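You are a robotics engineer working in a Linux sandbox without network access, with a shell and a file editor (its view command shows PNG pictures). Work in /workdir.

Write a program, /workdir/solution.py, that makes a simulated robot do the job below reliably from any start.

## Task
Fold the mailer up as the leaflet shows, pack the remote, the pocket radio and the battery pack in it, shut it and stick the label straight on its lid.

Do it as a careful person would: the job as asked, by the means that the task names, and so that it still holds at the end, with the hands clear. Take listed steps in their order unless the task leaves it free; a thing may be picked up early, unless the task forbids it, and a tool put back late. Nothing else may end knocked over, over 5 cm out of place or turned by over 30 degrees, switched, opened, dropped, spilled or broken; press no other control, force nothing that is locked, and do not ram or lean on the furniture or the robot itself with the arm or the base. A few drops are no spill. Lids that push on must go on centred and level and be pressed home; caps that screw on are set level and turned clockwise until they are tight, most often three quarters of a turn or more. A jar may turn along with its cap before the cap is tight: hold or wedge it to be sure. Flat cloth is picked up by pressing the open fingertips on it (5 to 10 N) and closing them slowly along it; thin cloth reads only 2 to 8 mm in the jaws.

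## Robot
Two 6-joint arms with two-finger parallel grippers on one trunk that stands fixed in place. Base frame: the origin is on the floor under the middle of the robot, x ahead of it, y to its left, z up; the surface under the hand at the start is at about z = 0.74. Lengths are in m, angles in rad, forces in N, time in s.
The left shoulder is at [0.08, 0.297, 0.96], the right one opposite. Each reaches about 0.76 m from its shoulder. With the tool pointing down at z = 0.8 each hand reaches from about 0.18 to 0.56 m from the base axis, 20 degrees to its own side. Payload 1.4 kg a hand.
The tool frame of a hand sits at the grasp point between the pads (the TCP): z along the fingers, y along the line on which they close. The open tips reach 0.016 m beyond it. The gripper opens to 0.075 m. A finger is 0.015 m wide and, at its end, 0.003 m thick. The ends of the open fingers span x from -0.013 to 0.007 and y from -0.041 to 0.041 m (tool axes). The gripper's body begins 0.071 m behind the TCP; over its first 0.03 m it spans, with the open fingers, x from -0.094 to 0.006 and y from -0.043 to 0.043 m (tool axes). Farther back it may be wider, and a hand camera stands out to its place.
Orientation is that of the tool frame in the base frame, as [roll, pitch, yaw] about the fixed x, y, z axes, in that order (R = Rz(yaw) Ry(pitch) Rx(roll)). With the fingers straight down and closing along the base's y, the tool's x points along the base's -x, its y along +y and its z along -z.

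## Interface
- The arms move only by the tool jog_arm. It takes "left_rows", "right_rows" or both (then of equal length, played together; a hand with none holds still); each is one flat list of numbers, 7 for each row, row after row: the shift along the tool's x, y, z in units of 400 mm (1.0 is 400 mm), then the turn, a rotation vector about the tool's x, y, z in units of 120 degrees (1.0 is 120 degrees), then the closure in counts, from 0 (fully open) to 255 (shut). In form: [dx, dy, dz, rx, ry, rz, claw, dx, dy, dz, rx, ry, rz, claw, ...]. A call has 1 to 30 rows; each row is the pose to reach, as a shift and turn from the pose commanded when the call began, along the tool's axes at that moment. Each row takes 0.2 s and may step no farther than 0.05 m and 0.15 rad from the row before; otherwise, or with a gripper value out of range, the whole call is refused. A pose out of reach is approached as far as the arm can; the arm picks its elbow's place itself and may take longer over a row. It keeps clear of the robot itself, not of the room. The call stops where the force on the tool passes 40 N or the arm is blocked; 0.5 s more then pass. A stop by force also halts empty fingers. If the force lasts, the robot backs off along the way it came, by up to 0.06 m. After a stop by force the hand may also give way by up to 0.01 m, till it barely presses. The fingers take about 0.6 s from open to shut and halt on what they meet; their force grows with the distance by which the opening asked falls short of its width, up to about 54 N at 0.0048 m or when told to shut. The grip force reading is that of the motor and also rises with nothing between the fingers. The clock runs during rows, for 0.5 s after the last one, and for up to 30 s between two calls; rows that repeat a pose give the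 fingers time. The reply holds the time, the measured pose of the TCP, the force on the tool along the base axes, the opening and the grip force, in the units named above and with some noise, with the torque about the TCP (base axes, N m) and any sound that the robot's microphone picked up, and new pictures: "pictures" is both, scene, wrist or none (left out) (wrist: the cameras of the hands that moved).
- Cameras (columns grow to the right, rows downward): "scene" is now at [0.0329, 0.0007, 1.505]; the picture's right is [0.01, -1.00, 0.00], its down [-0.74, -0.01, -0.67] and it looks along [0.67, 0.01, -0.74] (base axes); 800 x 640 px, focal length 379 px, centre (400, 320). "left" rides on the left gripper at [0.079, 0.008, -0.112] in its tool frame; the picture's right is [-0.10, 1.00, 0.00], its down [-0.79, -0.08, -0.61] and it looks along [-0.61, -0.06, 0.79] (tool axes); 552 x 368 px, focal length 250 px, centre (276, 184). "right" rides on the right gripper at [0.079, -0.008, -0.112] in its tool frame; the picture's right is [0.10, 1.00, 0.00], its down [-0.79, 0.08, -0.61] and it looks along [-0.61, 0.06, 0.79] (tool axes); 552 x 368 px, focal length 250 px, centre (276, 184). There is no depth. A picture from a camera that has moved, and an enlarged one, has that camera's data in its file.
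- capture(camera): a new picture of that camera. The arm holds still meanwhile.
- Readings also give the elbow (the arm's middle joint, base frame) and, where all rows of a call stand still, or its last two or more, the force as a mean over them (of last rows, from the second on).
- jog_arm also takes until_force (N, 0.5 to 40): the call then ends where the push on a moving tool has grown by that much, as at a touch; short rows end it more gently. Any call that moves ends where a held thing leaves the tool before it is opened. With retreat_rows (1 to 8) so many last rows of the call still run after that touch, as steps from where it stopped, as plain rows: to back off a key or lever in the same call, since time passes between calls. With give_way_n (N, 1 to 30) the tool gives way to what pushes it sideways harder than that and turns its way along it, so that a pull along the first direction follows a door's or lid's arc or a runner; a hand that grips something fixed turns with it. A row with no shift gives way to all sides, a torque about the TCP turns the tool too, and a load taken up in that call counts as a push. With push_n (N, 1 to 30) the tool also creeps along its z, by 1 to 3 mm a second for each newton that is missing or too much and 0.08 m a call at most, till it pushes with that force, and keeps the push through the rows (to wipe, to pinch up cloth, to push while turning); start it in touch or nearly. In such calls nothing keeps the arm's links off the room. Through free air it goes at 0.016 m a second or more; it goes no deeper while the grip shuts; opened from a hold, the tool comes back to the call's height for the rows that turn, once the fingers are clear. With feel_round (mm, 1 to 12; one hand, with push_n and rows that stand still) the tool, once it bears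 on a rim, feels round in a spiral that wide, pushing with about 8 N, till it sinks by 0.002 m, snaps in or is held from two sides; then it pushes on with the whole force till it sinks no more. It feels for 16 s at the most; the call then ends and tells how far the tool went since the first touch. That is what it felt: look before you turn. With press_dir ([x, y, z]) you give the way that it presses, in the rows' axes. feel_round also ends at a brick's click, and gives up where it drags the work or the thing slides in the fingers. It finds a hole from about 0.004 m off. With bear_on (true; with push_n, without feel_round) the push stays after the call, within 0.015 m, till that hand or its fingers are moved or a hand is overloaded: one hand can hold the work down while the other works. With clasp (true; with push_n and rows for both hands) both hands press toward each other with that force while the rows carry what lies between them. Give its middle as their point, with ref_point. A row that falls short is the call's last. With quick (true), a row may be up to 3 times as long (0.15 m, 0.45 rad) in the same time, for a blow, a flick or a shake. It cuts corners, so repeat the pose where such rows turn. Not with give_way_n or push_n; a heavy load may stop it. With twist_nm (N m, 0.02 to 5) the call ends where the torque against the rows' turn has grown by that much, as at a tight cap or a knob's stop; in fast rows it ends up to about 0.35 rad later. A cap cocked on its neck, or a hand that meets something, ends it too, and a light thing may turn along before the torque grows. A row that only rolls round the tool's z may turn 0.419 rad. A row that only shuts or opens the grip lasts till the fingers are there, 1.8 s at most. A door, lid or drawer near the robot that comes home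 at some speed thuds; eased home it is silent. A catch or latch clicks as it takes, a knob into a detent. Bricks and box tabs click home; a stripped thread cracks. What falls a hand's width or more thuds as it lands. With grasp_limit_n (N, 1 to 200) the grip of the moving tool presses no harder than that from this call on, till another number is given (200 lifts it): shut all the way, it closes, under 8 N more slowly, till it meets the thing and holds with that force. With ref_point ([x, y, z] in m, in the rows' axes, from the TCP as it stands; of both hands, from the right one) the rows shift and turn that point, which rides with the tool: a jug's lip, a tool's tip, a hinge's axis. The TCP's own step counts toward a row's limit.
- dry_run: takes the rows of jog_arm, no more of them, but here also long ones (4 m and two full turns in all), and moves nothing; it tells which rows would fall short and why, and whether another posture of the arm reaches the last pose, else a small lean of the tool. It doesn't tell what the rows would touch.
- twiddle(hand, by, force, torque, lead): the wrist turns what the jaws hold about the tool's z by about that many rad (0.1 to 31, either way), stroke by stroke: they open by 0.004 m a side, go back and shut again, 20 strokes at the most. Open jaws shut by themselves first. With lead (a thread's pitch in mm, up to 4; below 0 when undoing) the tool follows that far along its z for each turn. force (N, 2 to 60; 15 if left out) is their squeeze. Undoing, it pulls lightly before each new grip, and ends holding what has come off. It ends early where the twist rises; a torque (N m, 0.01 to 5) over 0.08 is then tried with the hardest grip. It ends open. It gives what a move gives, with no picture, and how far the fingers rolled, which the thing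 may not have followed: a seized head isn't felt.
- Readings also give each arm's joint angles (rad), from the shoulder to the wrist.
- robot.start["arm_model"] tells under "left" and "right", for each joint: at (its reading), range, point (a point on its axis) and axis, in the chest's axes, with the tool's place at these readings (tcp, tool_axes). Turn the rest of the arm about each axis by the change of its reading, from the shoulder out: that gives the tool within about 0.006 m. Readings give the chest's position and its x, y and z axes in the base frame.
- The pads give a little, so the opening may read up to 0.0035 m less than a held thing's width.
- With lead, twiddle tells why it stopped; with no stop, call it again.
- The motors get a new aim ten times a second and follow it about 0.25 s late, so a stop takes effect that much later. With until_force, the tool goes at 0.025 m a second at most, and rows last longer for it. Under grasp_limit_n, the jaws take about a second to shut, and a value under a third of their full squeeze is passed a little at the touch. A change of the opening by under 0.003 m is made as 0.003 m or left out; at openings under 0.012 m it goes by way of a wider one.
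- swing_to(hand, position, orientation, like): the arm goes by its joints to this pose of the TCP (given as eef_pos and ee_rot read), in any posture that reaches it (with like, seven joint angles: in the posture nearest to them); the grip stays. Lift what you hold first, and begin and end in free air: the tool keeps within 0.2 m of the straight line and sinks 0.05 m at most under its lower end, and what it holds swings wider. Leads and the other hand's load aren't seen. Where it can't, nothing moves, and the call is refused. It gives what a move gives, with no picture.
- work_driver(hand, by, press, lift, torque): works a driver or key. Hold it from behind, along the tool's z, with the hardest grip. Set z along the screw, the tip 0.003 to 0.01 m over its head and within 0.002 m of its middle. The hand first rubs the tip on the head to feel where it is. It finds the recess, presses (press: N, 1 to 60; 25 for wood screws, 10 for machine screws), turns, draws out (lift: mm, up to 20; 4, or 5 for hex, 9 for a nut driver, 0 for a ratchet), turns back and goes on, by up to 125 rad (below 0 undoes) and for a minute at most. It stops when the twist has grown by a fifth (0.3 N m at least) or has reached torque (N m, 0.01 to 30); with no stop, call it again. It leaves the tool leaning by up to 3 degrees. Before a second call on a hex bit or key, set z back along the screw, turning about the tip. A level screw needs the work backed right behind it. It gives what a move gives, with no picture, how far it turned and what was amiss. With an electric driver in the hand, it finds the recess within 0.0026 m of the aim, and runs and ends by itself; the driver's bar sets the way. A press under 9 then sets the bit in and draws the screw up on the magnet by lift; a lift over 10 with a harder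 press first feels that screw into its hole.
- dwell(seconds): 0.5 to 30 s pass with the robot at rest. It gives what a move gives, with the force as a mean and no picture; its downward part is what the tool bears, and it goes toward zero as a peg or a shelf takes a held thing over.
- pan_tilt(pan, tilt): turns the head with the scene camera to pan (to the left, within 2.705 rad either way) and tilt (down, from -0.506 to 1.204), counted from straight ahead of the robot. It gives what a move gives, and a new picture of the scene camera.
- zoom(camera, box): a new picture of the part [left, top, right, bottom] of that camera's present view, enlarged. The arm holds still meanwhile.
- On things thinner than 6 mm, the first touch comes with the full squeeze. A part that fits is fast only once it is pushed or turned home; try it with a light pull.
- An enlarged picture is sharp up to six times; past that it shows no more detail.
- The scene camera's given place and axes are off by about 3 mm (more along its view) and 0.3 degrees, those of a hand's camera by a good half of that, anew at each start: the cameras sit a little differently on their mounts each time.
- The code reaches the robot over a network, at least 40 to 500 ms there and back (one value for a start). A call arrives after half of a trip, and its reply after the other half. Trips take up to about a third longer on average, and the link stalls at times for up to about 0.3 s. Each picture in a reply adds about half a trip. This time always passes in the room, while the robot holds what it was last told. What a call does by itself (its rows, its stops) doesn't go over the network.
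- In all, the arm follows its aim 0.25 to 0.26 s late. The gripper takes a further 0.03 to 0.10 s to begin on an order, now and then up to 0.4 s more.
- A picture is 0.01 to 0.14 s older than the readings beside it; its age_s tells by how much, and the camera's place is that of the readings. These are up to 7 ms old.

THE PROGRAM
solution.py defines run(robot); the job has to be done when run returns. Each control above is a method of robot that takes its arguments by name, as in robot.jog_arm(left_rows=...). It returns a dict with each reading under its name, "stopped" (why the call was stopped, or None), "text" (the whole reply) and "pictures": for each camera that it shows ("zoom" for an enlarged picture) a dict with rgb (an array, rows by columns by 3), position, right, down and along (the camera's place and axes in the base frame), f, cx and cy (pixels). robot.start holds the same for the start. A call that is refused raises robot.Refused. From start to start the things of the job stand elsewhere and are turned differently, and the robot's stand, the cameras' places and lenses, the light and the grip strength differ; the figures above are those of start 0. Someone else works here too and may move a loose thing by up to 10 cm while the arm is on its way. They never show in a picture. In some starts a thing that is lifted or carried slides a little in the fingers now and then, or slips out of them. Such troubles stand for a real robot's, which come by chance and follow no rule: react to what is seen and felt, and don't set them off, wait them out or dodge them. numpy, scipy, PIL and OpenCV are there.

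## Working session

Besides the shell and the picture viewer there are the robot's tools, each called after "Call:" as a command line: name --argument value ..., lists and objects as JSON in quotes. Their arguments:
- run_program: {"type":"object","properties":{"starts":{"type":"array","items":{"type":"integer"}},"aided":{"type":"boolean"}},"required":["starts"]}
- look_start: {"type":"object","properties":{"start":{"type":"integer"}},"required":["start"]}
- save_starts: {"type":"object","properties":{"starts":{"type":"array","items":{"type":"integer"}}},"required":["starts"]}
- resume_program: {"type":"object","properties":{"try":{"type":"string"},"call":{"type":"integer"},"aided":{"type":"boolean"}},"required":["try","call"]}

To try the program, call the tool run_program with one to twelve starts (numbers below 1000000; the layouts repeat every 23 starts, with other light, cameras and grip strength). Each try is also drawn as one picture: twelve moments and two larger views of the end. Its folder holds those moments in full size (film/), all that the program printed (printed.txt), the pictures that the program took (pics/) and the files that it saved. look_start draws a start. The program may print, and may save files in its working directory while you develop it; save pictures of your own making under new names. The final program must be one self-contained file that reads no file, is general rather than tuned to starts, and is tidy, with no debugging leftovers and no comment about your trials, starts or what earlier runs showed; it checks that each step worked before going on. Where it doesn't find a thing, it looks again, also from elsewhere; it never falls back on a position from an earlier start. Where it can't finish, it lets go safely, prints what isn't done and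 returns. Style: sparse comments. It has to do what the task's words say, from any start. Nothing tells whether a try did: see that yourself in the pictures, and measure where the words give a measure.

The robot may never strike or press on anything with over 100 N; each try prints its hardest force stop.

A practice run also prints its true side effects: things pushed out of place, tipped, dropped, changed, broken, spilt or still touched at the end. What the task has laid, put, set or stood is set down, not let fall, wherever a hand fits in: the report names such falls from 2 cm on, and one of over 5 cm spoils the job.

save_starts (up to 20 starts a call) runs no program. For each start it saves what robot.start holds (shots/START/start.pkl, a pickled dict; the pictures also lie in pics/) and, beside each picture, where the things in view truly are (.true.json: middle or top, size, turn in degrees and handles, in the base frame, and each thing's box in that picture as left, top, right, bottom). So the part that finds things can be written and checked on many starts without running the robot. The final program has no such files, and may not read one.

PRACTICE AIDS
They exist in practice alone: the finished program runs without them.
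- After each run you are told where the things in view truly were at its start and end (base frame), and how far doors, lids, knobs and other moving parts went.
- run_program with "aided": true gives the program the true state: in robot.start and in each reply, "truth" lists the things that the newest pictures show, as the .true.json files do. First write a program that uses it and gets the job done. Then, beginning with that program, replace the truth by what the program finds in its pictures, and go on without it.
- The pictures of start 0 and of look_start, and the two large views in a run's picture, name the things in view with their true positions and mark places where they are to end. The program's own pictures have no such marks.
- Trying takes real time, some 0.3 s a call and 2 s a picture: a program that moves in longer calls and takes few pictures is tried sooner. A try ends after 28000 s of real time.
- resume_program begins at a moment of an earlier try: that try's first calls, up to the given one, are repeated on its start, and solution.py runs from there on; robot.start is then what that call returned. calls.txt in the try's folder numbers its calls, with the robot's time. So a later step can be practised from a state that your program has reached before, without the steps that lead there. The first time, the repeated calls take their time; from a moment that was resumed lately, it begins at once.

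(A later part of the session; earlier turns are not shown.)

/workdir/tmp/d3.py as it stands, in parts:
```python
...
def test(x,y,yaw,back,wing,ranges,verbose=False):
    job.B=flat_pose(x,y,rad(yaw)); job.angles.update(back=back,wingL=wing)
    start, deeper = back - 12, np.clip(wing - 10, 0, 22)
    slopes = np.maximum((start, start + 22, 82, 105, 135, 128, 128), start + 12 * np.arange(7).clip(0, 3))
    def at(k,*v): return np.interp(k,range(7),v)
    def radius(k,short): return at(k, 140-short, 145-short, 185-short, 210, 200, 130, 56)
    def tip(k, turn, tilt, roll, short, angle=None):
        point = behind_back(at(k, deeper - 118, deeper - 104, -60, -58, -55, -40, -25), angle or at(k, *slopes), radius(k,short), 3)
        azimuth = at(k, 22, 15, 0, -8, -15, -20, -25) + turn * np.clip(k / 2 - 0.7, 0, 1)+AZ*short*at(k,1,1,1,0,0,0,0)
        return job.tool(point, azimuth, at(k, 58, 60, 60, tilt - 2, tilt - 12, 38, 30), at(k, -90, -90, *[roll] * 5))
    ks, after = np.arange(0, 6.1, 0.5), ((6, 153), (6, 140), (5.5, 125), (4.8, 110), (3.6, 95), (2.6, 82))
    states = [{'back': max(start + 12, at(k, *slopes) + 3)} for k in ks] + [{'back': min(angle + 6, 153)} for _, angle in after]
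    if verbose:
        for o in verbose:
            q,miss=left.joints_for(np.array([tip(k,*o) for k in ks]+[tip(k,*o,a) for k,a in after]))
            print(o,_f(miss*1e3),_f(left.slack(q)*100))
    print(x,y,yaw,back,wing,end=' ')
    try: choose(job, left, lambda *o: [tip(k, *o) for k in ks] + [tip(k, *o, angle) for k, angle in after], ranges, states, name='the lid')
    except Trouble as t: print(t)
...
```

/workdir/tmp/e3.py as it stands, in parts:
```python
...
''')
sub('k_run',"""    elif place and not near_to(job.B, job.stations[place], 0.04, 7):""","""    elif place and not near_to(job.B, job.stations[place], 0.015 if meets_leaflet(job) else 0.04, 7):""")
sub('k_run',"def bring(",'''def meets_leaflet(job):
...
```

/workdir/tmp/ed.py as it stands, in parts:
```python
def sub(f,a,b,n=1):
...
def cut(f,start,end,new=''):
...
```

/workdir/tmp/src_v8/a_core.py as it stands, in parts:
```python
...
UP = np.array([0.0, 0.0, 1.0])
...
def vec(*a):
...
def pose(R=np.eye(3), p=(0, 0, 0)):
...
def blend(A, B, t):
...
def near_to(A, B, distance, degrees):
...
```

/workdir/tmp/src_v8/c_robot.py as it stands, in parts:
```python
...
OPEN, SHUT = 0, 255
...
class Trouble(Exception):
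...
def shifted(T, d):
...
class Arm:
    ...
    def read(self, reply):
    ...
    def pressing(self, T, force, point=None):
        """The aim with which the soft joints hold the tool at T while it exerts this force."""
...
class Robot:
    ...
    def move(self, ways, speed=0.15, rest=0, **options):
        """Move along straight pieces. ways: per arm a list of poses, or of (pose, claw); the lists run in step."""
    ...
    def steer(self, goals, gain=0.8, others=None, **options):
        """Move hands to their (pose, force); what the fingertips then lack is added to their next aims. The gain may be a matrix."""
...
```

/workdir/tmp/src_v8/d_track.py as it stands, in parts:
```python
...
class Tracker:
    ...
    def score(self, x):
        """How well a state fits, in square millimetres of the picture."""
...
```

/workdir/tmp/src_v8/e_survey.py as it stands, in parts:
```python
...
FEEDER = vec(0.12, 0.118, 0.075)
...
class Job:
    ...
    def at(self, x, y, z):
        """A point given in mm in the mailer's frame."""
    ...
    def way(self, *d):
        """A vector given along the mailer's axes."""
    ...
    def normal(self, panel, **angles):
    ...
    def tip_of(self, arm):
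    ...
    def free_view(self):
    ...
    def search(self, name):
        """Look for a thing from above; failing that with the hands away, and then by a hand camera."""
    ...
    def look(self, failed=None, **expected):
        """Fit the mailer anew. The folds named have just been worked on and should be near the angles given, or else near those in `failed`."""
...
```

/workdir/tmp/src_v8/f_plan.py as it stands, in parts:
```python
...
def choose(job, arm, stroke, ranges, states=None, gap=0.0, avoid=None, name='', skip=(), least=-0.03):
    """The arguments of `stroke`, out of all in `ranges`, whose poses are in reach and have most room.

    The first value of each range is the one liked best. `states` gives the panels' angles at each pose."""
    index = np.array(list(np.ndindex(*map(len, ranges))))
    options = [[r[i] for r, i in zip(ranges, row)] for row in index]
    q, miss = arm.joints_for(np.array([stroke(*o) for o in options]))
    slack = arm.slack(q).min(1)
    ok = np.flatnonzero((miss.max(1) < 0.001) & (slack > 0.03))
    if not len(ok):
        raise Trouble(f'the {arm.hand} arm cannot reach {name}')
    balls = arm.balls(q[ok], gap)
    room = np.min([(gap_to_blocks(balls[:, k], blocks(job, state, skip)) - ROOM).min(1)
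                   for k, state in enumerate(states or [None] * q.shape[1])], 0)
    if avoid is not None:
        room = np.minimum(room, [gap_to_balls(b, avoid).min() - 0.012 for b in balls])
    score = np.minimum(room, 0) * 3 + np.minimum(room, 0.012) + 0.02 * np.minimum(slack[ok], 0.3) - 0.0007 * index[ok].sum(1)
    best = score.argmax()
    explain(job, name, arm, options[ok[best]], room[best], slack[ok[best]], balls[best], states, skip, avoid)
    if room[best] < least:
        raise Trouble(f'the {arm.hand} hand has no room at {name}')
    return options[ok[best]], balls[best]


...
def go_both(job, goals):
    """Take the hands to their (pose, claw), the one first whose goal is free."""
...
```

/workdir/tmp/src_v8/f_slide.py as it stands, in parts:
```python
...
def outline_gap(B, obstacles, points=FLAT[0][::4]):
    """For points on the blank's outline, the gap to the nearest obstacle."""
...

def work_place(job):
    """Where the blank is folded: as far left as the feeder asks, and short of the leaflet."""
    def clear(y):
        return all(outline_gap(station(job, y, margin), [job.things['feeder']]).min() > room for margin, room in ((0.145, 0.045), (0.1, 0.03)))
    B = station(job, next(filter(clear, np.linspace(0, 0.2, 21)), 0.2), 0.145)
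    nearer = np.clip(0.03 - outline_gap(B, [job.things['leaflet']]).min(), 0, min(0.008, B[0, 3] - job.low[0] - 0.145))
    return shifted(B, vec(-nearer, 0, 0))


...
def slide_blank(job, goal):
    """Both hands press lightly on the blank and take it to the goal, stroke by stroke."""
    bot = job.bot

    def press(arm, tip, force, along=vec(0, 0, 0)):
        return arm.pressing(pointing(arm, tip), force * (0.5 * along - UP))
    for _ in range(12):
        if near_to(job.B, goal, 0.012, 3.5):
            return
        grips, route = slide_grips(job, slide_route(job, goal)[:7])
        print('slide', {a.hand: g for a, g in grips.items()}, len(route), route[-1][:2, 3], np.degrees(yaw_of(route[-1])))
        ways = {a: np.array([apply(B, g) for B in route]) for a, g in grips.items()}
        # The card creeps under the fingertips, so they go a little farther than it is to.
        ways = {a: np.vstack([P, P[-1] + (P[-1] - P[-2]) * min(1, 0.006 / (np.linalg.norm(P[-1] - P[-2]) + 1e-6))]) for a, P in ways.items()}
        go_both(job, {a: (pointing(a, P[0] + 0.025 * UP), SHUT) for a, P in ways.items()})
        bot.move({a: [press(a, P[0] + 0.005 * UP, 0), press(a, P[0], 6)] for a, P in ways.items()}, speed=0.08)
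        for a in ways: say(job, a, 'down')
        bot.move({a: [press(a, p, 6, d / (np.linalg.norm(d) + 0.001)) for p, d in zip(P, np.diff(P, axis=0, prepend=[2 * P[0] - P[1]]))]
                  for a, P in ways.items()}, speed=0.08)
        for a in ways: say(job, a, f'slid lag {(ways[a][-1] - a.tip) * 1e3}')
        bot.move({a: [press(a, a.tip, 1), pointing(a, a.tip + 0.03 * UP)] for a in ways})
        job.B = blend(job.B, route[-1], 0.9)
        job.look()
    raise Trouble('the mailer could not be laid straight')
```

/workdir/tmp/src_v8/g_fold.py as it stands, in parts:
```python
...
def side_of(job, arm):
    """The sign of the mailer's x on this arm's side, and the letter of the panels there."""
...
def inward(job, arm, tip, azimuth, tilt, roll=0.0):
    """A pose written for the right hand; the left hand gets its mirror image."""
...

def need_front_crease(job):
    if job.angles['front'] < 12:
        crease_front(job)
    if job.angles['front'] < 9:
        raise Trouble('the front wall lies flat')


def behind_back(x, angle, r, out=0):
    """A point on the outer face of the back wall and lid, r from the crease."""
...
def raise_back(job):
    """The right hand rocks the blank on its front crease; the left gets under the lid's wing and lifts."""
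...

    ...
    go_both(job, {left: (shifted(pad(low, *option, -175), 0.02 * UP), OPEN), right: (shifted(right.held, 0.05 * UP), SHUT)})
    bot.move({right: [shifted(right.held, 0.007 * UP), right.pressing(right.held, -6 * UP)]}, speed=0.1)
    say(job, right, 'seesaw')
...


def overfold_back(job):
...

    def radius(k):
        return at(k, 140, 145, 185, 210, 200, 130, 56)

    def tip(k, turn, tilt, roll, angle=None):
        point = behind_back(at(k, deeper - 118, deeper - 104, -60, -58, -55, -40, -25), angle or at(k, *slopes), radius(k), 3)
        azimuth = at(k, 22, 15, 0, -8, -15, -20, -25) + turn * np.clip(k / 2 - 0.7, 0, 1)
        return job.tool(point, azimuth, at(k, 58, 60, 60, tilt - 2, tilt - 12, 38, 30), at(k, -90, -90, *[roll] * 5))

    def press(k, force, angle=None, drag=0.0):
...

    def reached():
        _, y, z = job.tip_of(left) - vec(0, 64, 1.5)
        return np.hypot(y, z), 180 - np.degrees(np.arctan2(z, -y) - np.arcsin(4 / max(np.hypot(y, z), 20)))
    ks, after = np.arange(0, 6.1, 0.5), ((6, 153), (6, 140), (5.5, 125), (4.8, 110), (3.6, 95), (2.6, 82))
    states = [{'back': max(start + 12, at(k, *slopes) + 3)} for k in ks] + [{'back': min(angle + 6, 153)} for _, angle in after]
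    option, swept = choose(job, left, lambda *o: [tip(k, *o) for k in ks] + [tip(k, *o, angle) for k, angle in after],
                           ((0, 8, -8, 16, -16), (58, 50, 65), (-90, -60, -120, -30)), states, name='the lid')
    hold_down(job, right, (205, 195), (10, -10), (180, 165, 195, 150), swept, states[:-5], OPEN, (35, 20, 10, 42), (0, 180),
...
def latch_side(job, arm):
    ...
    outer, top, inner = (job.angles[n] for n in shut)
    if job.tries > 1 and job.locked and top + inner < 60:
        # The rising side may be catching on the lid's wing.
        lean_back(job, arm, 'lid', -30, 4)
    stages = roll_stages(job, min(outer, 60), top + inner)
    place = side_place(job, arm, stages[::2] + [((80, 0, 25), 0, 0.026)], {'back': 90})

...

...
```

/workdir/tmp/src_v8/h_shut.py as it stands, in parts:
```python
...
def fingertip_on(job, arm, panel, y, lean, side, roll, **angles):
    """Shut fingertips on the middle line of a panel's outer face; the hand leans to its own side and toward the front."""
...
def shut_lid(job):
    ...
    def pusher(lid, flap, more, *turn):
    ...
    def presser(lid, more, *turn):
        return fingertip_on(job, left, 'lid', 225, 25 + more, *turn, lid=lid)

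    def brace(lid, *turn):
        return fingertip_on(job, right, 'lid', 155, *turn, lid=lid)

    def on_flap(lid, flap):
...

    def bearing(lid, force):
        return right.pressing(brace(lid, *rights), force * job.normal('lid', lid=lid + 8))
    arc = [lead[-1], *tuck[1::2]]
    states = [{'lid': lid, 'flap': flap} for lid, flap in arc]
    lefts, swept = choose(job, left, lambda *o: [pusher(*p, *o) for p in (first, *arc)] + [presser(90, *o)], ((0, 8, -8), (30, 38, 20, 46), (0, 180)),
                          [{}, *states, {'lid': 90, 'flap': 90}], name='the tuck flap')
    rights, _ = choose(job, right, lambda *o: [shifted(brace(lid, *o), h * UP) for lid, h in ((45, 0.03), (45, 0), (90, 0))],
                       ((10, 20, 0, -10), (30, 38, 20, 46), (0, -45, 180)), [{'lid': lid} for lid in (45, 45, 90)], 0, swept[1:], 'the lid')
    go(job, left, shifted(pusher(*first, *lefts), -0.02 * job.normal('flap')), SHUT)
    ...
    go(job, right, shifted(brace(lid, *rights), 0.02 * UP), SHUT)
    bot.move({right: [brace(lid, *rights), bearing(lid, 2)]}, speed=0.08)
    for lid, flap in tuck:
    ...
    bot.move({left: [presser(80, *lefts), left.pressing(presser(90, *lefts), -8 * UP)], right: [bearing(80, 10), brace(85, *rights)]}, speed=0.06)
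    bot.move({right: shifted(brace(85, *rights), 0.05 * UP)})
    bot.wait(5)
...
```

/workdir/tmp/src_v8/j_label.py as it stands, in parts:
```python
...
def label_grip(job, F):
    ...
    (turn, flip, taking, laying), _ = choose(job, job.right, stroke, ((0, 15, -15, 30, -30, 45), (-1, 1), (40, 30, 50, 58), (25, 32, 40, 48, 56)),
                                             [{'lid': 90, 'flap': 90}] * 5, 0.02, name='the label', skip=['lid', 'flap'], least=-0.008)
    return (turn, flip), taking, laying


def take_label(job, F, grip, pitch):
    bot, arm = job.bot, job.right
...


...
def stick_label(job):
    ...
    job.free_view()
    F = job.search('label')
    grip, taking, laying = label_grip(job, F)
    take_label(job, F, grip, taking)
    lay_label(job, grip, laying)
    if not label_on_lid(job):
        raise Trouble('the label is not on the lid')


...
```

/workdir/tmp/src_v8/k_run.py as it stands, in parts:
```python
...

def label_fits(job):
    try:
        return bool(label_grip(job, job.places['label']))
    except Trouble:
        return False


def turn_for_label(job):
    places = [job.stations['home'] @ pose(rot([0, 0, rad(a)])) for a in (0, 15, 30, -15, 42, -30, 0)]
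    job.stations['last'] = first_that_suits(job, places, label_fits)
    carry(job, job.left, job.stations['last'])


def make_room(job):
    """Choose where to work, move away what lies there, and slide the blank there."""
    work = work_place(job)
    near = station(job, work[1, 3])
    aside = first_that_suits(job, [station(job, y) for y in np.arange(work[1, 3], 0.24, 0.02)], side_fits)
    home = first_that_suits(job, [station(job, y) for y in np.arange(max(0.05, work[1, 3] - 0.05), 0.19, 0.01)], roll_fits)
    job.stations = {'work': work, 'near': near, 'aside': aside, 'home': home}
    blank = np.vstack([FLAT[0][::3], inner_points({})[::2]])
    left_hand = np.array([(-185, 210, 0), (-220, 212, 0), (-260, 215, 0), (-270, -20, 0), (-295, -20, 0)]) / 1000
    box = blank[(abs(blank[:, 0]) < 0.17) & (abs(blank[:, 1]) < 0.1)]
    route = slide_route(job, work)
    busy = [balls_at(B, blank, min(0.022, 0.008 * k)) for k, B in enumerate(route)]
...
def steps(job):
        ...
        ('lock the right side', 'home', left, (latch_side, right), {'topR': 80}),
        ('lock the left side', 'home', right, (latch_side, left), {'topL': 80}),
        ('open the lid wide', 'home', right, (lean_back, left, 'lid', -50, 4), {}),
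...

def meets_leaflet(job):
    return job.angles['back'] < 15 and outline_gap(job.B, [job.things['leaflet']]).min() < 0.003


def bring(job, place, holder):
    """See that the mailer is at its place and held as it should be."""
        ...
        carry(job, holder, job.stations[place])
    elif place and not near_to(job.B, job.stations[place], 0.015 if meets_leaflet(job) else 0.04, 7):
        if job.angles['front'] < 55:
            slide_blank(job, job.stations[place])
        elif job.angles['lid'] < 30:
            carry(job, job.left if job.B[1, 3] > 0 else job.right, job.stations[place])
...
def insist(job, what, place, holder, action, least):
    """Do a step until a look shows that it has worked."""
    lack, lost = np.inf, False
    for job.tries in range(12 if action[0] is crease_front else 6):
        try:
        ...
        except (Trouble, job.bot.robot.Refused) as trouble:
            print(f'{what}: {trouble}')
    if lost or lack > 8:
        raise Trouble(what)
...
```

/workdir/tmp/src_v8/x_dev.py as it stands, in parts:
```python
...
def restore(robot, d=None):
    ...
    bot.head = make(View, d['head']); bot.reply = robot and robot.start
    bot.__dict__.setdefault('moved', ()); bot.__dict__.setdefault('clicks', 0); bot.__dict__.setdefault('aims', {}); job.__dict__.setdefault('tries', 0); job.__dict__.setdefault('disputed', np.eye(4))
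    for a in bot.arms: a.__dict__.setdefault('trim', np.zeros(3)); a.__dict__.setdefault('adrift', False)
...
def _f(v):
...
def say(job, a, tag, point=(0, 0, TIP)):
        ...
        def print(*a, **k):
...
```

```bash
cd /workdir; cat tmp/ed.py; sed -n 21,45p src/e_survey.py; sed -n '/^def blend/,/^def /p' src/a_core.py; grep -n "job.things\|self.things" src/*.py | cut -c1-190; sed -n 4,20p src/g_fold.py; sed -n 76,128p src/x_dev.py
```

```text
def sub(f,a,b,n=1):
    f='/workdir/src/'+f+'.py'; s=open(f).read(); assert s.count(a)>=1,(f,a); s=s.replace(a,b) if n==0 else s.replace(a,b,n); open(f,'w').write(s)
def cut(f,start,end,new=''):
    f='/workdir/src/'+f+'.py'; s=open(f).read(); i=s.index(start); j=s.index(end,i) if end else len(s); open(f,'w').write(s[:i]+new+s[j:])
class Job:
    def __init__(self, robot):
        self.bot = Robot(robot)
        self.left, self.right = self.bot.arms
        self.B, self.angles, self.locked, self.holder = None, dict.fromkeys(FOLDS, 0.0), set(), None
        self.things, self.places, self.stations, self.tries, self.disputed = {}, {}, {}, 0, np.eye(4)

    def at(self, x, y, z):
        """A point given in mm in the mailer's frame."""
        return apply(self.B, vec(x, y, z) / 1000)

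    def way(self, *d):
        """A vector given along the mailer's axes."""
        return self.B[:3, :3] @ vec(*d)

    def on(self, panel, x, y, z, **angles):
        """Where a point of the flat blank is now, or at the given angles; in mm in the mailer's frame."""
        return apply(panel_frames(np.eye(4), {**self.angles, **angles})[panel], vec(x, y, z) / 1000) * 1000

    def normal(self, panel, **angles):
        return panel_frames(self.B, {**self.angles, **angles})[panel][:3, 2]

    def half_width(self, s):
        return 105 if self.angles.get('outer' + 'LR'[s > 0], 0) > 30 else 238

def blend(A, B, t):
    R = rot(rotvec(B[:3, :3] @ A[:3, :3].T) * t) @ A[:3, :3]
    return pose(R, A[:3, 3] + (B[:3, 3] - A[:3, 3]) * t)


def apart(A, B):
src/e_survey.py:26:        self.things, self.places, self.stations, self.tries, self.disputed = {}, {}, {}, 0, np.eye(4)
src/e_survey.py:114:        self.things['wall'] = pose(p=(0.5, self.low[1] - 1.01, 1)), vec(1, 1, 1)
src/e_survey.py:115:        self.things['leaflet'] = find_leaflet(view) or (pose(p=(1.78, 0, 1)), vec(1, 1, 1))
src/e_survey.py:135:            self.things['feeder'] = F @ pose(p=(0, 0.027, -FEEDER[2] / 2)), FEEDER / 2
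src/e_survey.py:137:            self.things[name] = F @ pose(p=SIZES[name] * UP / 2), SIZES[name] / 2
src/e_survey.py:146:        shun = [self.things[n] for n in ('leaflet', 'feeder')[:1 + (name != 'label')] if n in self.things and self.things[n][1][0] < 0.5]
src/f_plan.py:9:    return FIXED + [block for name, block in job.things.items() if name not in skip] + panel_blocks(job.B, {**job.angles, **(angles or {})}, skip)
src/f_slide.py:18:        return all(outline_gap(station(job, y, margin), [job.things['feeder']]).min() > room for margin, room in ((0.145, 0.045), (0.1, 0.03)))
src/f_slide.py:20:    nearer = np.clip(0.03 - outline_gap(B, [job.things['leaflet']]).min(), 0, min(0.008, B[0, 3] - job.low[0] - 0.145))
src/f_slide.py:26:    obstacles = FIXED[1:] + [job.things[n] for n in ('feeder', 'leaflet', 'wall')]
src/f_slide.py:59:    free = gap_to_blocks(np.concatenate([P + 0.07 * UP, np.full(P.shape[:2] + (1,), 0.075)], 2), [job.things['feeder']]) > 0
src/i_pack.py:89:    job.things.pop(name, None)
src/i_pack.py:125:    others, found = [block for n, block in job.things.items() if n != name], []
src/i_pack.py:138:    return gap_to_blocks(busy, [job.things[name]]).min() < 0
src/k_run.py:19:    return (gap_to_blocks(balls, [job.things['feeder']]) - np.maximum(ROOM, 0)).min(1)
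src/k_run.py:99:    return job.angles['back'] < 15 and outline_gap(job.B, [job.things['leaflet']]).min() < 0.003
src/k_run.py:125:        near = FIXED[1:] + [block for name, block in job.things.items() if name not in PACKING]
src/x_dev.py:94:    names = ['table', 'stand'] + [n for n in job.things if n not in skip] + [n for n in PANELS if n not in skip for _ in range(1 + n.startswith('wing'))]
def side_of(job, arm):
    """The sign of the mailer's x on this arm's side, and the letter of the panels there."""
    return (-1, 'L') if arm is job.left else (1, 'R')


def inward(job, arm, tip, azimuth, tilt, roll=0.0):
    """A pose written for the right hand; the left hand gets its mirror image."""
    if arm is job.left:
        return job.tool((-tip[0], tip[1], tip[2]), 180 - azimuth, tilt, -roll)
    return job.tool(tip, azimuth, tilt, roll)


def by_finger(job, T, gap, toward):
    """Shift a pose so that the open finger on the given side is where the shut tips were."""
    return shifted(T, -np.sign(T[:3, 1] @ job.way(*toward)) * gap / 2 * T[:3, 1])


    im = view.rgb.copy()
    for T, plate in zip(panel_frames(flat_pose(*x[:3]), est).values(), PLATES):
        cv2.polylines(im, [view.project(apply(T, plate[1::2])).round().astype(np.int32)], True, (0, 255, 0), 1)
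    _shot(im, f'{len(_shots)} @{job.bot.calls} ' + ' '.join(expected)); _keep(job, view, prior=prior, spread=spread, x=x, expected=expected)
def audit_thing(job, view, name, F, slid=None):
    t = truth(job.bot.reply).get(name); im = view.rgb.copy()
    if F is not None:
        cv2.polylines(im, [view.project(apply(F, block_corners(SIZES[name])[:4])).round().astype(np.int32)], True, (0, 255, 0), 1)
    print(job.bot.calls, f'THING{len(_shots)}', name, None if F is None else _f([*F[:2, 3] * 1e3, np.degrees(yaw_of(F))]), 'true', t and (_f([*np.array(t['centre']) * 1e3, t['yaw'], t['tilt']])), '' if slid is None else 'slid %.0f' % (slid * 1e3))
    _shot(im, f'{len(_shots)} @{job.bot.calls} {name}'); _keep(job, view, name=name, F=F)
def peek(job, name, p=(0, 50, 60), s=0.2):
    v = job.bot.overview(apply(job.B, [vec(*p) / 1000 + s * vec(a, b, 0) for a in (-1, 1) for b in (-1, 1)]), 0.0)
    _shot(v.rgb, f'{len(_shots)} @{job.bot.calls} {name}'); _keep(job, v)
    print(job.bot.calls, f'PEEK{len(_shots) - 1}', name, _box(job.bot.reply), news(job.bot.reply))
def lab(job, tag, F=None):
    peek(job, tag, (20, 0, 75) if F is None else apply(inv(job.B), F[:3, 3]) * 1000, 0.11); t = truth(job.bot.reply).get('label', {})
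    print('   label', [t.get(k) for k in ('centre', 'yaw', 'tilt', 'foot_top_z')], job.right.gap)
def explain(job, name, arm, option, room, slack, balls, states, skip, avoid):
    names = ['table', 'stand'] + [n for n in job.things if n not in skip] + [n for n in PANELS if n not in skip for _ in range(1 + n.startswith('wing'))]
    worst = []
    for k, state in enumerate(states or [None] * len(balls)):
        for n, b in zip(names, blocks(job, state, skip)):
            g = gap_to_blocks(balls[k], [b]) - ROOM; worst.append((g.min(), n, k, g.argmin()))
    if avoid is not None:
        g = gap_to_balls(balls, avoid) - 0.012; k, i = np.unravel_index(g.argmin(), g.shape); worst.append((g.min(), 'arm', k, i))
    seen = {}
    for g, n, k, i in sorted(worst):
        if g < 0.002 and n not in seen: seen[n] = '%s:%.0f@%d/%s' % (n, g * 1e3, k, 'arm%d' % i if i < 10 else 'body%d' % (i - 10) if i < 10 + len(BODY_BALLS) else 'fin%d' % ((i - 10 - len(BODY_BALLS)) % len(FINGER_BALLS)))
    print('  choose', name, arm.hand[0], [round(float(o), 3) for o in option], 'room %.0f slack %.2f' % (room * 1e3, slack), *list(seen.values())[:4])
_print, _brief = print, []
def dev_run(robot, first=0, last=99, job=None, quiet=False):
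    global print
    if quiet:
        _out = open('log.txt', 'w')
        def print(*a, **k):
            _print(*a, file=_out, flush=True)
            if isinstance(a[0], str) and a[0].startswith(('GAVE', 'CRASH', 'ALL DONE')): _print(*a)
    job = job or (restore(robot) if first else Job(robot))
    try:
        for k, step in list(enumerate(steps(job)))[first:last]:
            print(f'== STEP {k} {step[0]}')
            insist(job, *step)
            checkpoint(job, k + 1)
        if last >= len(steps(job)): withdraw(job); print('ALL DONE')
    except Trouble as t:
        print('GAVE UP', t, [f'{f.name}:{f.lineno}' for f in _tb.extract_tb(t.__traceback__)][1:])
    except Exception:
        print('CRASH', _tb.format_exc()[-900:])
    finally:
        save('log', _log)
    return job
def FORCE_RETRY(job, arm, gap):
    return False
```

```bash
cd /workdir; cat > tmp/p1.py <<'E'
exec(open('tmp/ed.py').read())
# shut_lid
sub('h_shut',"""        return fingertip_on(job, left, 'lid', 225, 25 + more, *turn, lid=lid)""",
"""        return shifted(fingertip_on(job, left, 'lid', 232, 30 + more, *turn, lid=lid), job.way(-0.025, 0, 0))""")
sub('h_shut',"'lid', 155, *turn, lid=lid)","'lid', 159 + 2 * min(job.tries, 2), *turn, lid=lid)")
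sub('h_shut',"""    def bearing(lid, force):
        return right.pressing(brace(lid, *rights), force * job.normal('lid', lid=lid + 8))""",
"""    def bearing(lid, force, slope=58):
        return right.pressing(brace(lid, *rights), force * job.normal('lid', lid=slope))""")
cut('h_shut',"    lefts, swept = choose(","    rights, _ =","""    lefts, swept = choose(job, left, lambda *o: [pusher(*p, *o) for p in (first, *arc)] + [presser(lid, *o) for lid in (58, 90)],
                          ((0, 8, -8), (30, 38, 20, 46), (0, 180)), [{}, *states, *[{'lid': lid, 'flap': 90} for lid in (62, 90)]], name='the tuck flap')
""")
sub('h_shut',"0, swept[1:], 'the lid')","0, np.delete(swept, (0, -2), 0), 'the lid')")
cut('h_shut',"    bot.move({right: [brace(lid, *rights), bearing(lid, 2)]}","    bot.move({right: shifted(brace(85","""    bot.move({right: [brace(lid, *rights), bearing(lid, 1.5)]}, speed=0.08)
    braced = job.tip_of(right)[1]
    for (lid, flap), force in zip(tuck, (2, 3.5, 6, 9, 11, 14, 15, 15)):
        bot.steer({left: on_flap(lid, flap)}, trimming, {right: bearing(lid, force, max(58, lid - 8))}, speed=0.06)
        say(job, left, f'tuck {lid:.0f} {flap} trim {_f(left.trim * 1e3)}')
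        say(job, right, '    ')
    if job.tip_of(right)[1] > braced + 6:
        job.angles.update(lid=30, flap=65)
        raise Trouble('the lid sprang back')
    bot.move({left: [pusher(73, 99, *lefts), shifted(pusher(73, 99, *lefts), job.way(0, -0.025, 0.028))], right: bearing(74, 13, 80)}, speed=0.06)
    bot.move({left: [shifted(presser(58, *lefts), job.way(0, -0.045, 0.005)), presser(58, *lefts)]})
    job.angles.update(lid=72, flap=98)
    say(job, left, 'over')
    bot.move({left: [presser(80, *lefts), left.pressing(presser(90, *lefts), -8 * UP)], right: [bearing(80, 9, 88), brace(85, *rights)]}, speed=0.06)
""")
# order
sub('k_run',"""        ('lock the left side',""","""        ('lean the wings clear', 'home', right, (lean_back, left, 'lid', -36, 4), {}),
        ('lock the left side',""")
cut('g_fold',"    if job.tries > 1 and job.locked","    stages = roll_stages")
sub('k_run',"elif job.angles['lid'] < 30:","elif job.angles['lid'] < 35:")
# overfold
sub('g_fold',"""    def radius(k):
        return at(k, 140, 145, 185, 210, 200, 130, 56)

    def tip(k, turn, tilt, roll, angle=None):
        point = behind_back(at(k, deeper - 118, deeper - 104, -60, -58, -55, -40, -25), angle or at(k, *slopes), radius(k), 3)
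        azimuth = at(k, 22, 15, 0, -8, -15, -20, -25) + turn * np.clip(k / 2 - 0.7, 0, 1)
""","""    def radius(k):
        return at(k, 140, 145, 185, 210, 200, 130, 56)

    def tip(k, turn, tilt, roll, nearer, angle=None):
        nearer *= np.clip(3 - k, 0, 1)
        point = behind_back(at(k, deeper - 118, deeper - 104, -60, -58, -55, -40, -25), angle or at(k, *slopes), radius(k) - nearer, 3)
        azimuth = at(k, 22, 15, 0, -8, -15, -20, -25) + turn * np.clip(k / 2 - 0.7, 0, 1) + 0.3 * nearer
""")
sub('g_fold',"((0, 8, -8, 16, -16), (58, 50, 65), (-90, -60, -120, -30)), states","((0, 8, -8, 16, 24), (58, 50, 65), (-90, -60, -120, -30), (0, 12, 24)), states")
cut('g_fold',"\n    def reached():","    ks, after = ","""
    def reached():
        _, y, z = job.tip_of(left) - vec(0, 64, 1.5)
        return np.hypot(y, z), 180 - np.degrees(np.arctan2(z, -y) - np.arcsin(4 / max(np.hypot(y, z), 20)))
""")
# seesaw
sub('g_fold',"""    need_front_crease(job)
    low =""","""    need_front_crease(job)
    if leaflet_gap(job, job.B) < 0.006:
        slide_blank(job, shifted(job.stations['work'], vec(-0.012, 0, 0)))
    low =""")
sub('g_fold',"bot.move({right: [shifted(right.held, 0.007 * UP), right.pressing(right.held, -6 * UP)]}, speed=0.1)",
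"bot.move({right: [shifted(right.held, h * UP) for h in (0.016, 0.009, 0.003, -0.001)] + [right.pressing(right.held, -f * UP) for f in (3, 6)]}, speed=0.1)")
sub('f_slide',"def work_place(job):","""def leaflet_gap(job, B):
    return outline_gap(B, [job.things['leaflet']]).min()


def work_place(job):""")
sub('f_slide',"0.03 - outline_gap(B, [job.things['leaflet']]).min(), 0,","0.03 - leaflet_gap(job, B), 0,")
cut('k_run',"def meets_leaflet","def bring")
sub('k_run',"0.015 if meets_leaflet(job) else 0.04, 7)","0.04, 7)")
sub('f_slide',"bot.move({a: [press(a, P[0] + 0.005 * UP, 0), press(a, P[0], 6)] for a, P in ways.items()}, speed=0.08)",
"bot.move({a: [press(a, P[0] + h * UP, f) for h, f in ((0.008, 0), (0.003, 0), (0, 0.5), (0, 3), (0, 6))] for a, P in ways.items()}, speed=0.08)")
# label tab
sub('e_survey',"""FEEDER[2] / 2)), FEEDER / 2
""","""FEEDER[2] / 2)), FEEDER / 2
            self.things['label'] = F @ pose(p=(0, -0.045, 0)), vec(0.038, 0.013, 0.002)
""")
sub('j_label',"skip=['lid', 'flap'], least=-0.008)","skip=['lid', 'flap', 'label'], least=-0.008 - 0.004 * job.tries)")
sub('j_label',"""    F = job.search('label')
    grip, taking""","""    F = job.search('label')
    if not label_fits(job):
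        slide_box(job, job.stations['last'])
    del job.things['label']
    grip, taking""")
sub('j_label',"def take_label(",'''def label_fits(job):
    try:
        return bool(label_grip(job, job.places['label']))
    except Trouble:
        return False


def slide_box(job, goal):
    """The hands take the shut box between their fingertips and slide it to the goal."""
    def beside(arm, out, force=0):
        return arm.pressing(inward(job, arm, (108 + out, 0, 35), 180, 35), job.way(-force * side_of(job, arm)[0], 0, 0))
    if near_to(job.B, goal, 0.012, 3):
        return
    go_both(job, {arm: (beside(arm, 15), SHUT) for arm in job.bot.arms})
    job.bot.move({arm: [beside(arm, 0), beside(arm, 0, 6)] for arm in job.bot.arms}, speed=0.05)
    for job.B in [blend(job.B, goal, t) for t in (0.4, 0.8, 1.2)]:
        job.bot.move({arm: beside(arm, 0, 6) for arm in job.bot.arms}, speed=0.05)
    job.bot.move({arm: [beside(arm, 0), beside(arm, 15)] for arm in job.bot.arms}, speed=0.05)
    job.B = goal
    job.free_view()
    job.look()


def take_label(''')
cut('k_run',"def label_fits","def turn_for_label")
# variety after mishaps
sub('e_survey',"self.things, self.places, self.stations, self.tries, self.disputed = {}, {}, {}, 0, np.eye(4)",
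"self.things, self.places, self.stations, self.disputed = {}, {}, {}, np.eye(4)\n        self.tries = self.mishaps = 0")
sub('f_plan',"    best = score.argmax()","    best = np.argmax(score + 0.005 * np.clip(job.mishaps - 1, 0, 3) * np.random.default_rng(job.mishaps).random(len(ok)))")
sub('f_plan',"The first value of each range is the one liked best. `states` gives the panels' angles at each pose.","The first value of each range is the one liked best, but less so after mishaps. `states` gives the panels' angles at each pose.")
sub('k_run',"    lack, lost = np.inf, False\n","    lack, lost, job.mishaps = np.inf, False, 0\n")
sub('k_run',"            print(f'{what}: {trouble}')\n","            job.mishaps += 1\n            print(f'{what}: {trouble}')\n")
sub('x_dev',"job.__dict__.setdefault('tries', 0);","job.__dict__.setdefault('tries', 0); job.__dict__.setdefault('mishaps', 0);")
E
python3 tmp/p1.py; cat tmp/fall.sh; tail -n +80 tmp/fake2.py; nproc; sed -n 121,181p src/i_pack.py; sed -n 160,202p src/e_survey.py
```

```text
#!/bin/bash
# dry-run all layouts into /tmp/fake/N.txt
mkdir -p /tmp/fake; for s in ${@:-0 1 2 3 4 5 6 7 8 9 10 11}; do echo $s; done | xargs -P2 -I{} sh -c 'OMP_NUM_THREADS=1 OPENBLAS_NUM_THREADS=1 python3 /workdir/tmp/fake2.py {} > /tmp/fake/{}.txt 2>&1'
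for s in ${@:-0 1 2 3 4 5 6 7 8 9 10 11}; do echo "#### $s"; awk '/^== STEP/{st=$3} /holder vs/{next} /   call /{if(seen[st]++)next} /places|DREW|GAVE|CRASH|Error|FAKE|sim time|go |room -(1[2-9]|[2-9][0-9])|arms -[3-9]|arms -[1-9][0-9]|things -|stand -[1-9][0-9]|joint [01] /{print st":"$0}' /tmp/fake/$s.txt | cut -c1-150; done
    _tw(job,arm,panel,*a)
f=Fake(); job=Job(f); t0=time.time()
dev_run(f,0,int(sys.argv[2]) if len(sys.argv)>2 else 99,job)
print('sim time %.0f calls %d looks %d cpu %.0f'%(f.t,f.n,f.pics,time.time()-t0))
2
def parking_places(job, name, busy):
    """Free places on the table, the handiest first."""
    size, F, shoulder = SIZES[name], job.places[name], job.left.chain.point[0]
    outline = np.array([(x, y, 0) for x in np.linspace(-0.5, 0.5, 5) for y in (-0.5, 0.5)]) * size
    others, found = [block for n, block in job.things.items() if n != name], []
    for x in np.arange(0.3, 0.58, 0.02):
        for y in np.arange(0.1, job.high[1], 0.02):
            for yaw in rad([0, 45, 90, 135]):
                P = apply(flat_pose(x, y, yaw), outline)
                balls = np.c_[P + 0.005 * UP, np.zeros(len(P))]
                room = min((P[:, :2] - job.low).min() - 0.025, (job.high - P[:, :2]).min() - 0.025, gap_to_blocks(balls, others).min() - 0.035, gap_to_balls(balls, busy).min() - 0.008)
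                reach = np.hypot(x - shoulder[0], y - shoulder[1])
                found.append((-300 * min(room, 0) + 4 * max(reach - 0.42, 0) + np.hypot(x - F[0, 3], y - F[1, 3]) + 0.03 * abs(wrap(yaw - yaw_of(F), np.pi)), x, y, yaw))
    return [flat_pose(*f[1:]) for f in sorted(found)[:12]]


def in_the_way(job, name, busy):
    return gap_to_blocks(busy, [job.things[name]]).min() < 0


def clear_away(job, busy):
    """Move the things out of the space that `busy` fills with balls."""
    for name in sorted(PACKING, key=lambda n: -job.places[n][1, 3]):
        for attempt in range(7):
            if not in_the_way(job, name, busy):
                break
            goal = parking_places(job, name, busy)[attempt // 2]
            if shift_thing(job, name, goal, 0.045):
                job.note(name, goal)
            job.free_view()
            job.search(name)
        else:
            raise Trouble(f'the {name} could not be moved out of the way')


def packed(job, name):
    return (abs(apply(inv(job.B), job.places[name][:3, 3])[:2]) < (0.09, 0.06)).all()


def seek_in_box(job, name):
    view = job.bot.overview(corners(job.B, job.angles))
    mask = robot_mask(view, job.bot.arms)
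    fill_hull(mask, view, apply(panel_frames(job.B, job.angles)['front'], PLATES[1]), 1)
    F = find_thing(view, mask, name, job.B[:2, 3] - 0.12, job.B[:2, 3] + 0.12, z=TABLE + CARD)
    audit_thing(job, view, name, F)
    return F is not None and job.note(name, F) is not None


def pack(job, name):
    x, y, lean = PACKING[name]
    for _ in range(6):
        job.search(name)
        if packed(job, name):
            return
        goal = job.B @ pose(rot([rad(lean), 0, 0]), (x / 1000, y / 1000, CARD + SIZES[name][1] / 2 * abs(sin(lean))))
        moved = shift_thing(job, name, goal, 0.095)
        job.free_view()
        job.look()
        if moved and seek_in_box(job, name) and packed(job, name):
            return
    raise Trouble(f'the {name} is not in the mailer')
        middle = vec(0.48, 0.3 * arm.side, TABLE)

        def views():
            half = middle + block_corners(vec(0.5, 0.7, 0))
            yield bot.overview(half, 0)
            self.free_view()
            yield bot.overview(half, 0)
            yield bot.overview()
            for dy in (0, 0.15, -0.15):
                go(self, arm, pointing(arm, middle + vec(-0.14, dy, 0.22)), OPEN)
                yield bot.hand_view(arm)
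        for view in views():
            F = self.spot(view, name)
            audit_thing(self, view, name, F)
            if F is not None:
                return self.note(name, F)
        raise Trouble(f'the {name} was not found')

    def belief(self, expected):
        """The state that the mailer should have, and its spread."""
        doubts = {n: 6 if abs(a) > 8 or n in ('lid', 'wingL', 'wingR') else 2 for n, a in self.angles.items()}
        doubts.update({n: 0.5 for n in self.locked})
        doubts.update({n: np.clip(abs(a - self.angles[n]) / 3, 14, 20) for n, a in expected.items()})
        angles = {**self.angles, **expected}
        return np.r_[self.B[:2, 3], yaw_of(self.B), rad([angles[n] for n in FOLDS])], np.r_[0.02, 0.02, 0.1, rad([doubts[n] for n in FOLDS])]

    def look(self, failed=None, **expected):
        """Fit the mailer anew. The folds named have just been worked on and should be near the angles given, or else near those in `failed`."""
        bot, outcomes = self.bot, [expected, {**expected, **failed}] if failed else [expected]
        beliefs = [self.belief(angles) for angles in outcomes]
        self.angles.update(outcomes[-1])
        for attempt, (margin, reach, turns) in enumerate(((0.1, 0.03, 1), (0.15, 0.06, 5), (0.45, 0.13, 12))):
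            if attempt:
                self.free_view()
            view = bot.overview(np.vstack([corners(self.B, {**self.angles, **angles}) for angles in outcomes]), margin)
            tracker, wider = Tracker(view, robot_mask(view, bot.arms, 4), self.at(0, 0, 40)), np.r_[2, 2, 2, [1.4] * len(FOLDS)] ** attempt
            fits = [tracker.fit(prior, spread * wider, reach, 0.05 * np.arange(-turns, turns + 1)) for prior, spread in beliefs]
            _, x, doubt, share = max(fits, key=lambda fit: fit[0])
            doubt = dict(zip(['x', 'y', 'yaw'] + FOLDS, doubt))
            clear = max(doubt['x'], doubt['y']) < 0.0015 and all(doubt[n] < rad(4) for n in expected if n[:3] not in ('top', 'inn', 'fla') and (n, expected[n]) != ('lid', 90))
            audit(self, view, *beliefs[0], x, expected, share, clear, attempt)
            if share > (0.72, 0.65, 0.55)[attempt] and (clear or attempt):
                self.B, self.angles = flat_pose(*x[:3]), dict(zip(FOLDS, np.degrees(x[3:])))
```

```bash
cd /workdir; cat > tmp/p2.py <<'E'
exec(open('tmp/ed.py').read())
sub('k_run',"    elif place and not near_to(job.B, job.stations[place], 0.04, 7):","    elif place and not near_to(job.B, job.stations[place], 0.015 if meets_leaflet(job) else 0.04, 7):")
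sub('k_run',"def bring(","""def meets_leaflet(job):
    return job.angles['back'] < 15 and leaflet_gap(job, job.B) < 0.003


def bring(""")
E
python3 tmp/p2.py; time tmp/fall.sh 1 8 16 18 21 22 0 15 4 10; grep -A6 "STEP 26" /tmp/fake/{1,18}.txt | cut -c1-200
```

```text
#### 1
1:places [0.39 0.13] [0.39 0.13] [0.39 0.23] [0.39 0.14]
5:   call 73 rows 9 ['right'] joint 48 arms 391 stand 8 things -12 <<<<<<
12:   call 142 rows 12 ['right'] joint 45 arms 141 stand 53 things -5 <<<<<<
24:  choose a wing r [55.0, 0.0] room -12 slack 0.70 flap:-12@1/fin10
28:sim time 935 calls 378 looks 40 cpu 30
#### 8
1:places [0.39 0.01] [0.39 0.01] [0.39 0.09] [0.39 0.05]
4:  go left lack 3 ends [6, 2]
28:sim time 895 calls 369 looks 41 cpu 31
#### 16
1:places [0.382 0.12 ] [0.39 0.12] [0.39 0.16] [0.39 0.07]
24:  choose a wing r [55.0, 0.0] room -14 slack 0.63 flap:-14@1/fin10
28:sim time 929 calls 388 looks 40 cpu 33
#### 18
1:places [0.382 0.   ] [0.39 0.  ] [0.39 0.06] [0.39 0.05]
24:  choose a wing r [55.0, 0.0] room -14 slack 0.63 flap:-14@1/fin10
25:  choose the label r [30.0, 1.0, 40.0, 32.0] room -14 slack 0.03 stand:-14@4/arm5 wall:-11@0/arm5 outerR:-3@3/fin10 topR:-2@3/fin10
28:sim time 939 calls 393 looks 41 cpu 31
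#### 21
1:places [0.382 0.   ] [0.39 0.  ] [0.39 0.06] [0.39 0.05]
24:  choose a wing r [55.0, 0.0] room -14 slack 0.63 flap:-14@1/fin10
28:sim time 957 calls 397 looks 41 cpu 31
#### 22
1:places [0.3837 0.06  ] [0.39 0.06] [0.39 0.22] [0.39 0.06]
5:   call 74 rows 8 ['right'] joint 42 arms 350 stand 140 things -7 <<<<<<
24:  choose a wing r [55.0, 0.0] room -14 slack 0.62 flap:-14@1/fin10
28:sim time 927 calls 375 looks 42 cpu 31
#### 0
1:places [0.39 0.03] [0.39 0.03] [0.39 0.19] [0.39 0.05]
19:  choose the radio l [0.0, 0.0, 0.0, 34.0, -1.0, 0.0] room -12 slack 0.54 outerL:-12@3/body12 topL:-11@3/body12 fearL:-8@3/body12 innerL:-6@3/body1
28:sim time 911 calls 374 looks 42 cpu 32
#### 15
1:places [0.487 0.03 ] [0.442 0.03 ] [0.442 0.19 ] [0.442 0.05 ]
28:sim time 953 calls 389 looks 42 cpu 31
#### 4
1:places [0.3887 0.06  ] [0.39 0.06] [0.39 0.14] [0.39 0.05]
28:sim time 894 calls 365 looks 40 cpu 30
#### 10
1:places [0.39 0.  ] [0.39 0.  ] [0.39 0.08] [0.39 0.05]
28:sim time 908 calls 378 looks 41 cpu 30
/tmp/fake/1.txt:== STEP 26 shut the lid
/tmp/fake/1.txt-  choose the tuck flap l [0.0, 20.0, 0.0] room 15 slack 0.16
/tmp/fake/1.txt-  choose the lid r [0.0, 46.0, 0.0] room 11 slack 0.78
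/tmp/fake/1.txt-== STEP 27 stick the label on
/tmp/fake/1.txt-  choose the label r [0.0, -1.0, 58.0, 48.0] room 14 slack 0.29
/tmp/fake/1.txt-  choose the label r [0.0, -1.0, 58.0, 48.0] room 14 slack 0.29
/tmp/fake/1.txt-  choose a place to hold the mailer l [-20.0, 25.0, 180.0, 35.0, 0.0] room 21 slack 0.86
--
/tmp/fake/18.txt:== STEP 26 shut the lid
/tmp/fake/18.txt-  choose the tuck flap l [0.0, 30.0, 0.0] room 11 slack 0.51
/tmp/fake/18.txt-  choose the lid r [0.0, 38.0, 0.0] room 14 slack 0.60
/tmp/fake/18.txt-== STEP 27 stick the label on
/tmp/fake/18.txt-  choose the label r [15.0, 1.0, 50.0, 40.0] room 15 slack 0.13
/tmp/fake/18.txt-  choose the label r [15.0, 1.0, 50.0, 40.0] room 15 slack 0.13
/tmp/fake/18.txt-  choose a place to hold the mailer l [-20.0, 25.0, 180.0, 35.0, 0.0] room 21 slack 1.12
real	2m37.090s
user	5m1.096s
sys	0m8.784s
```

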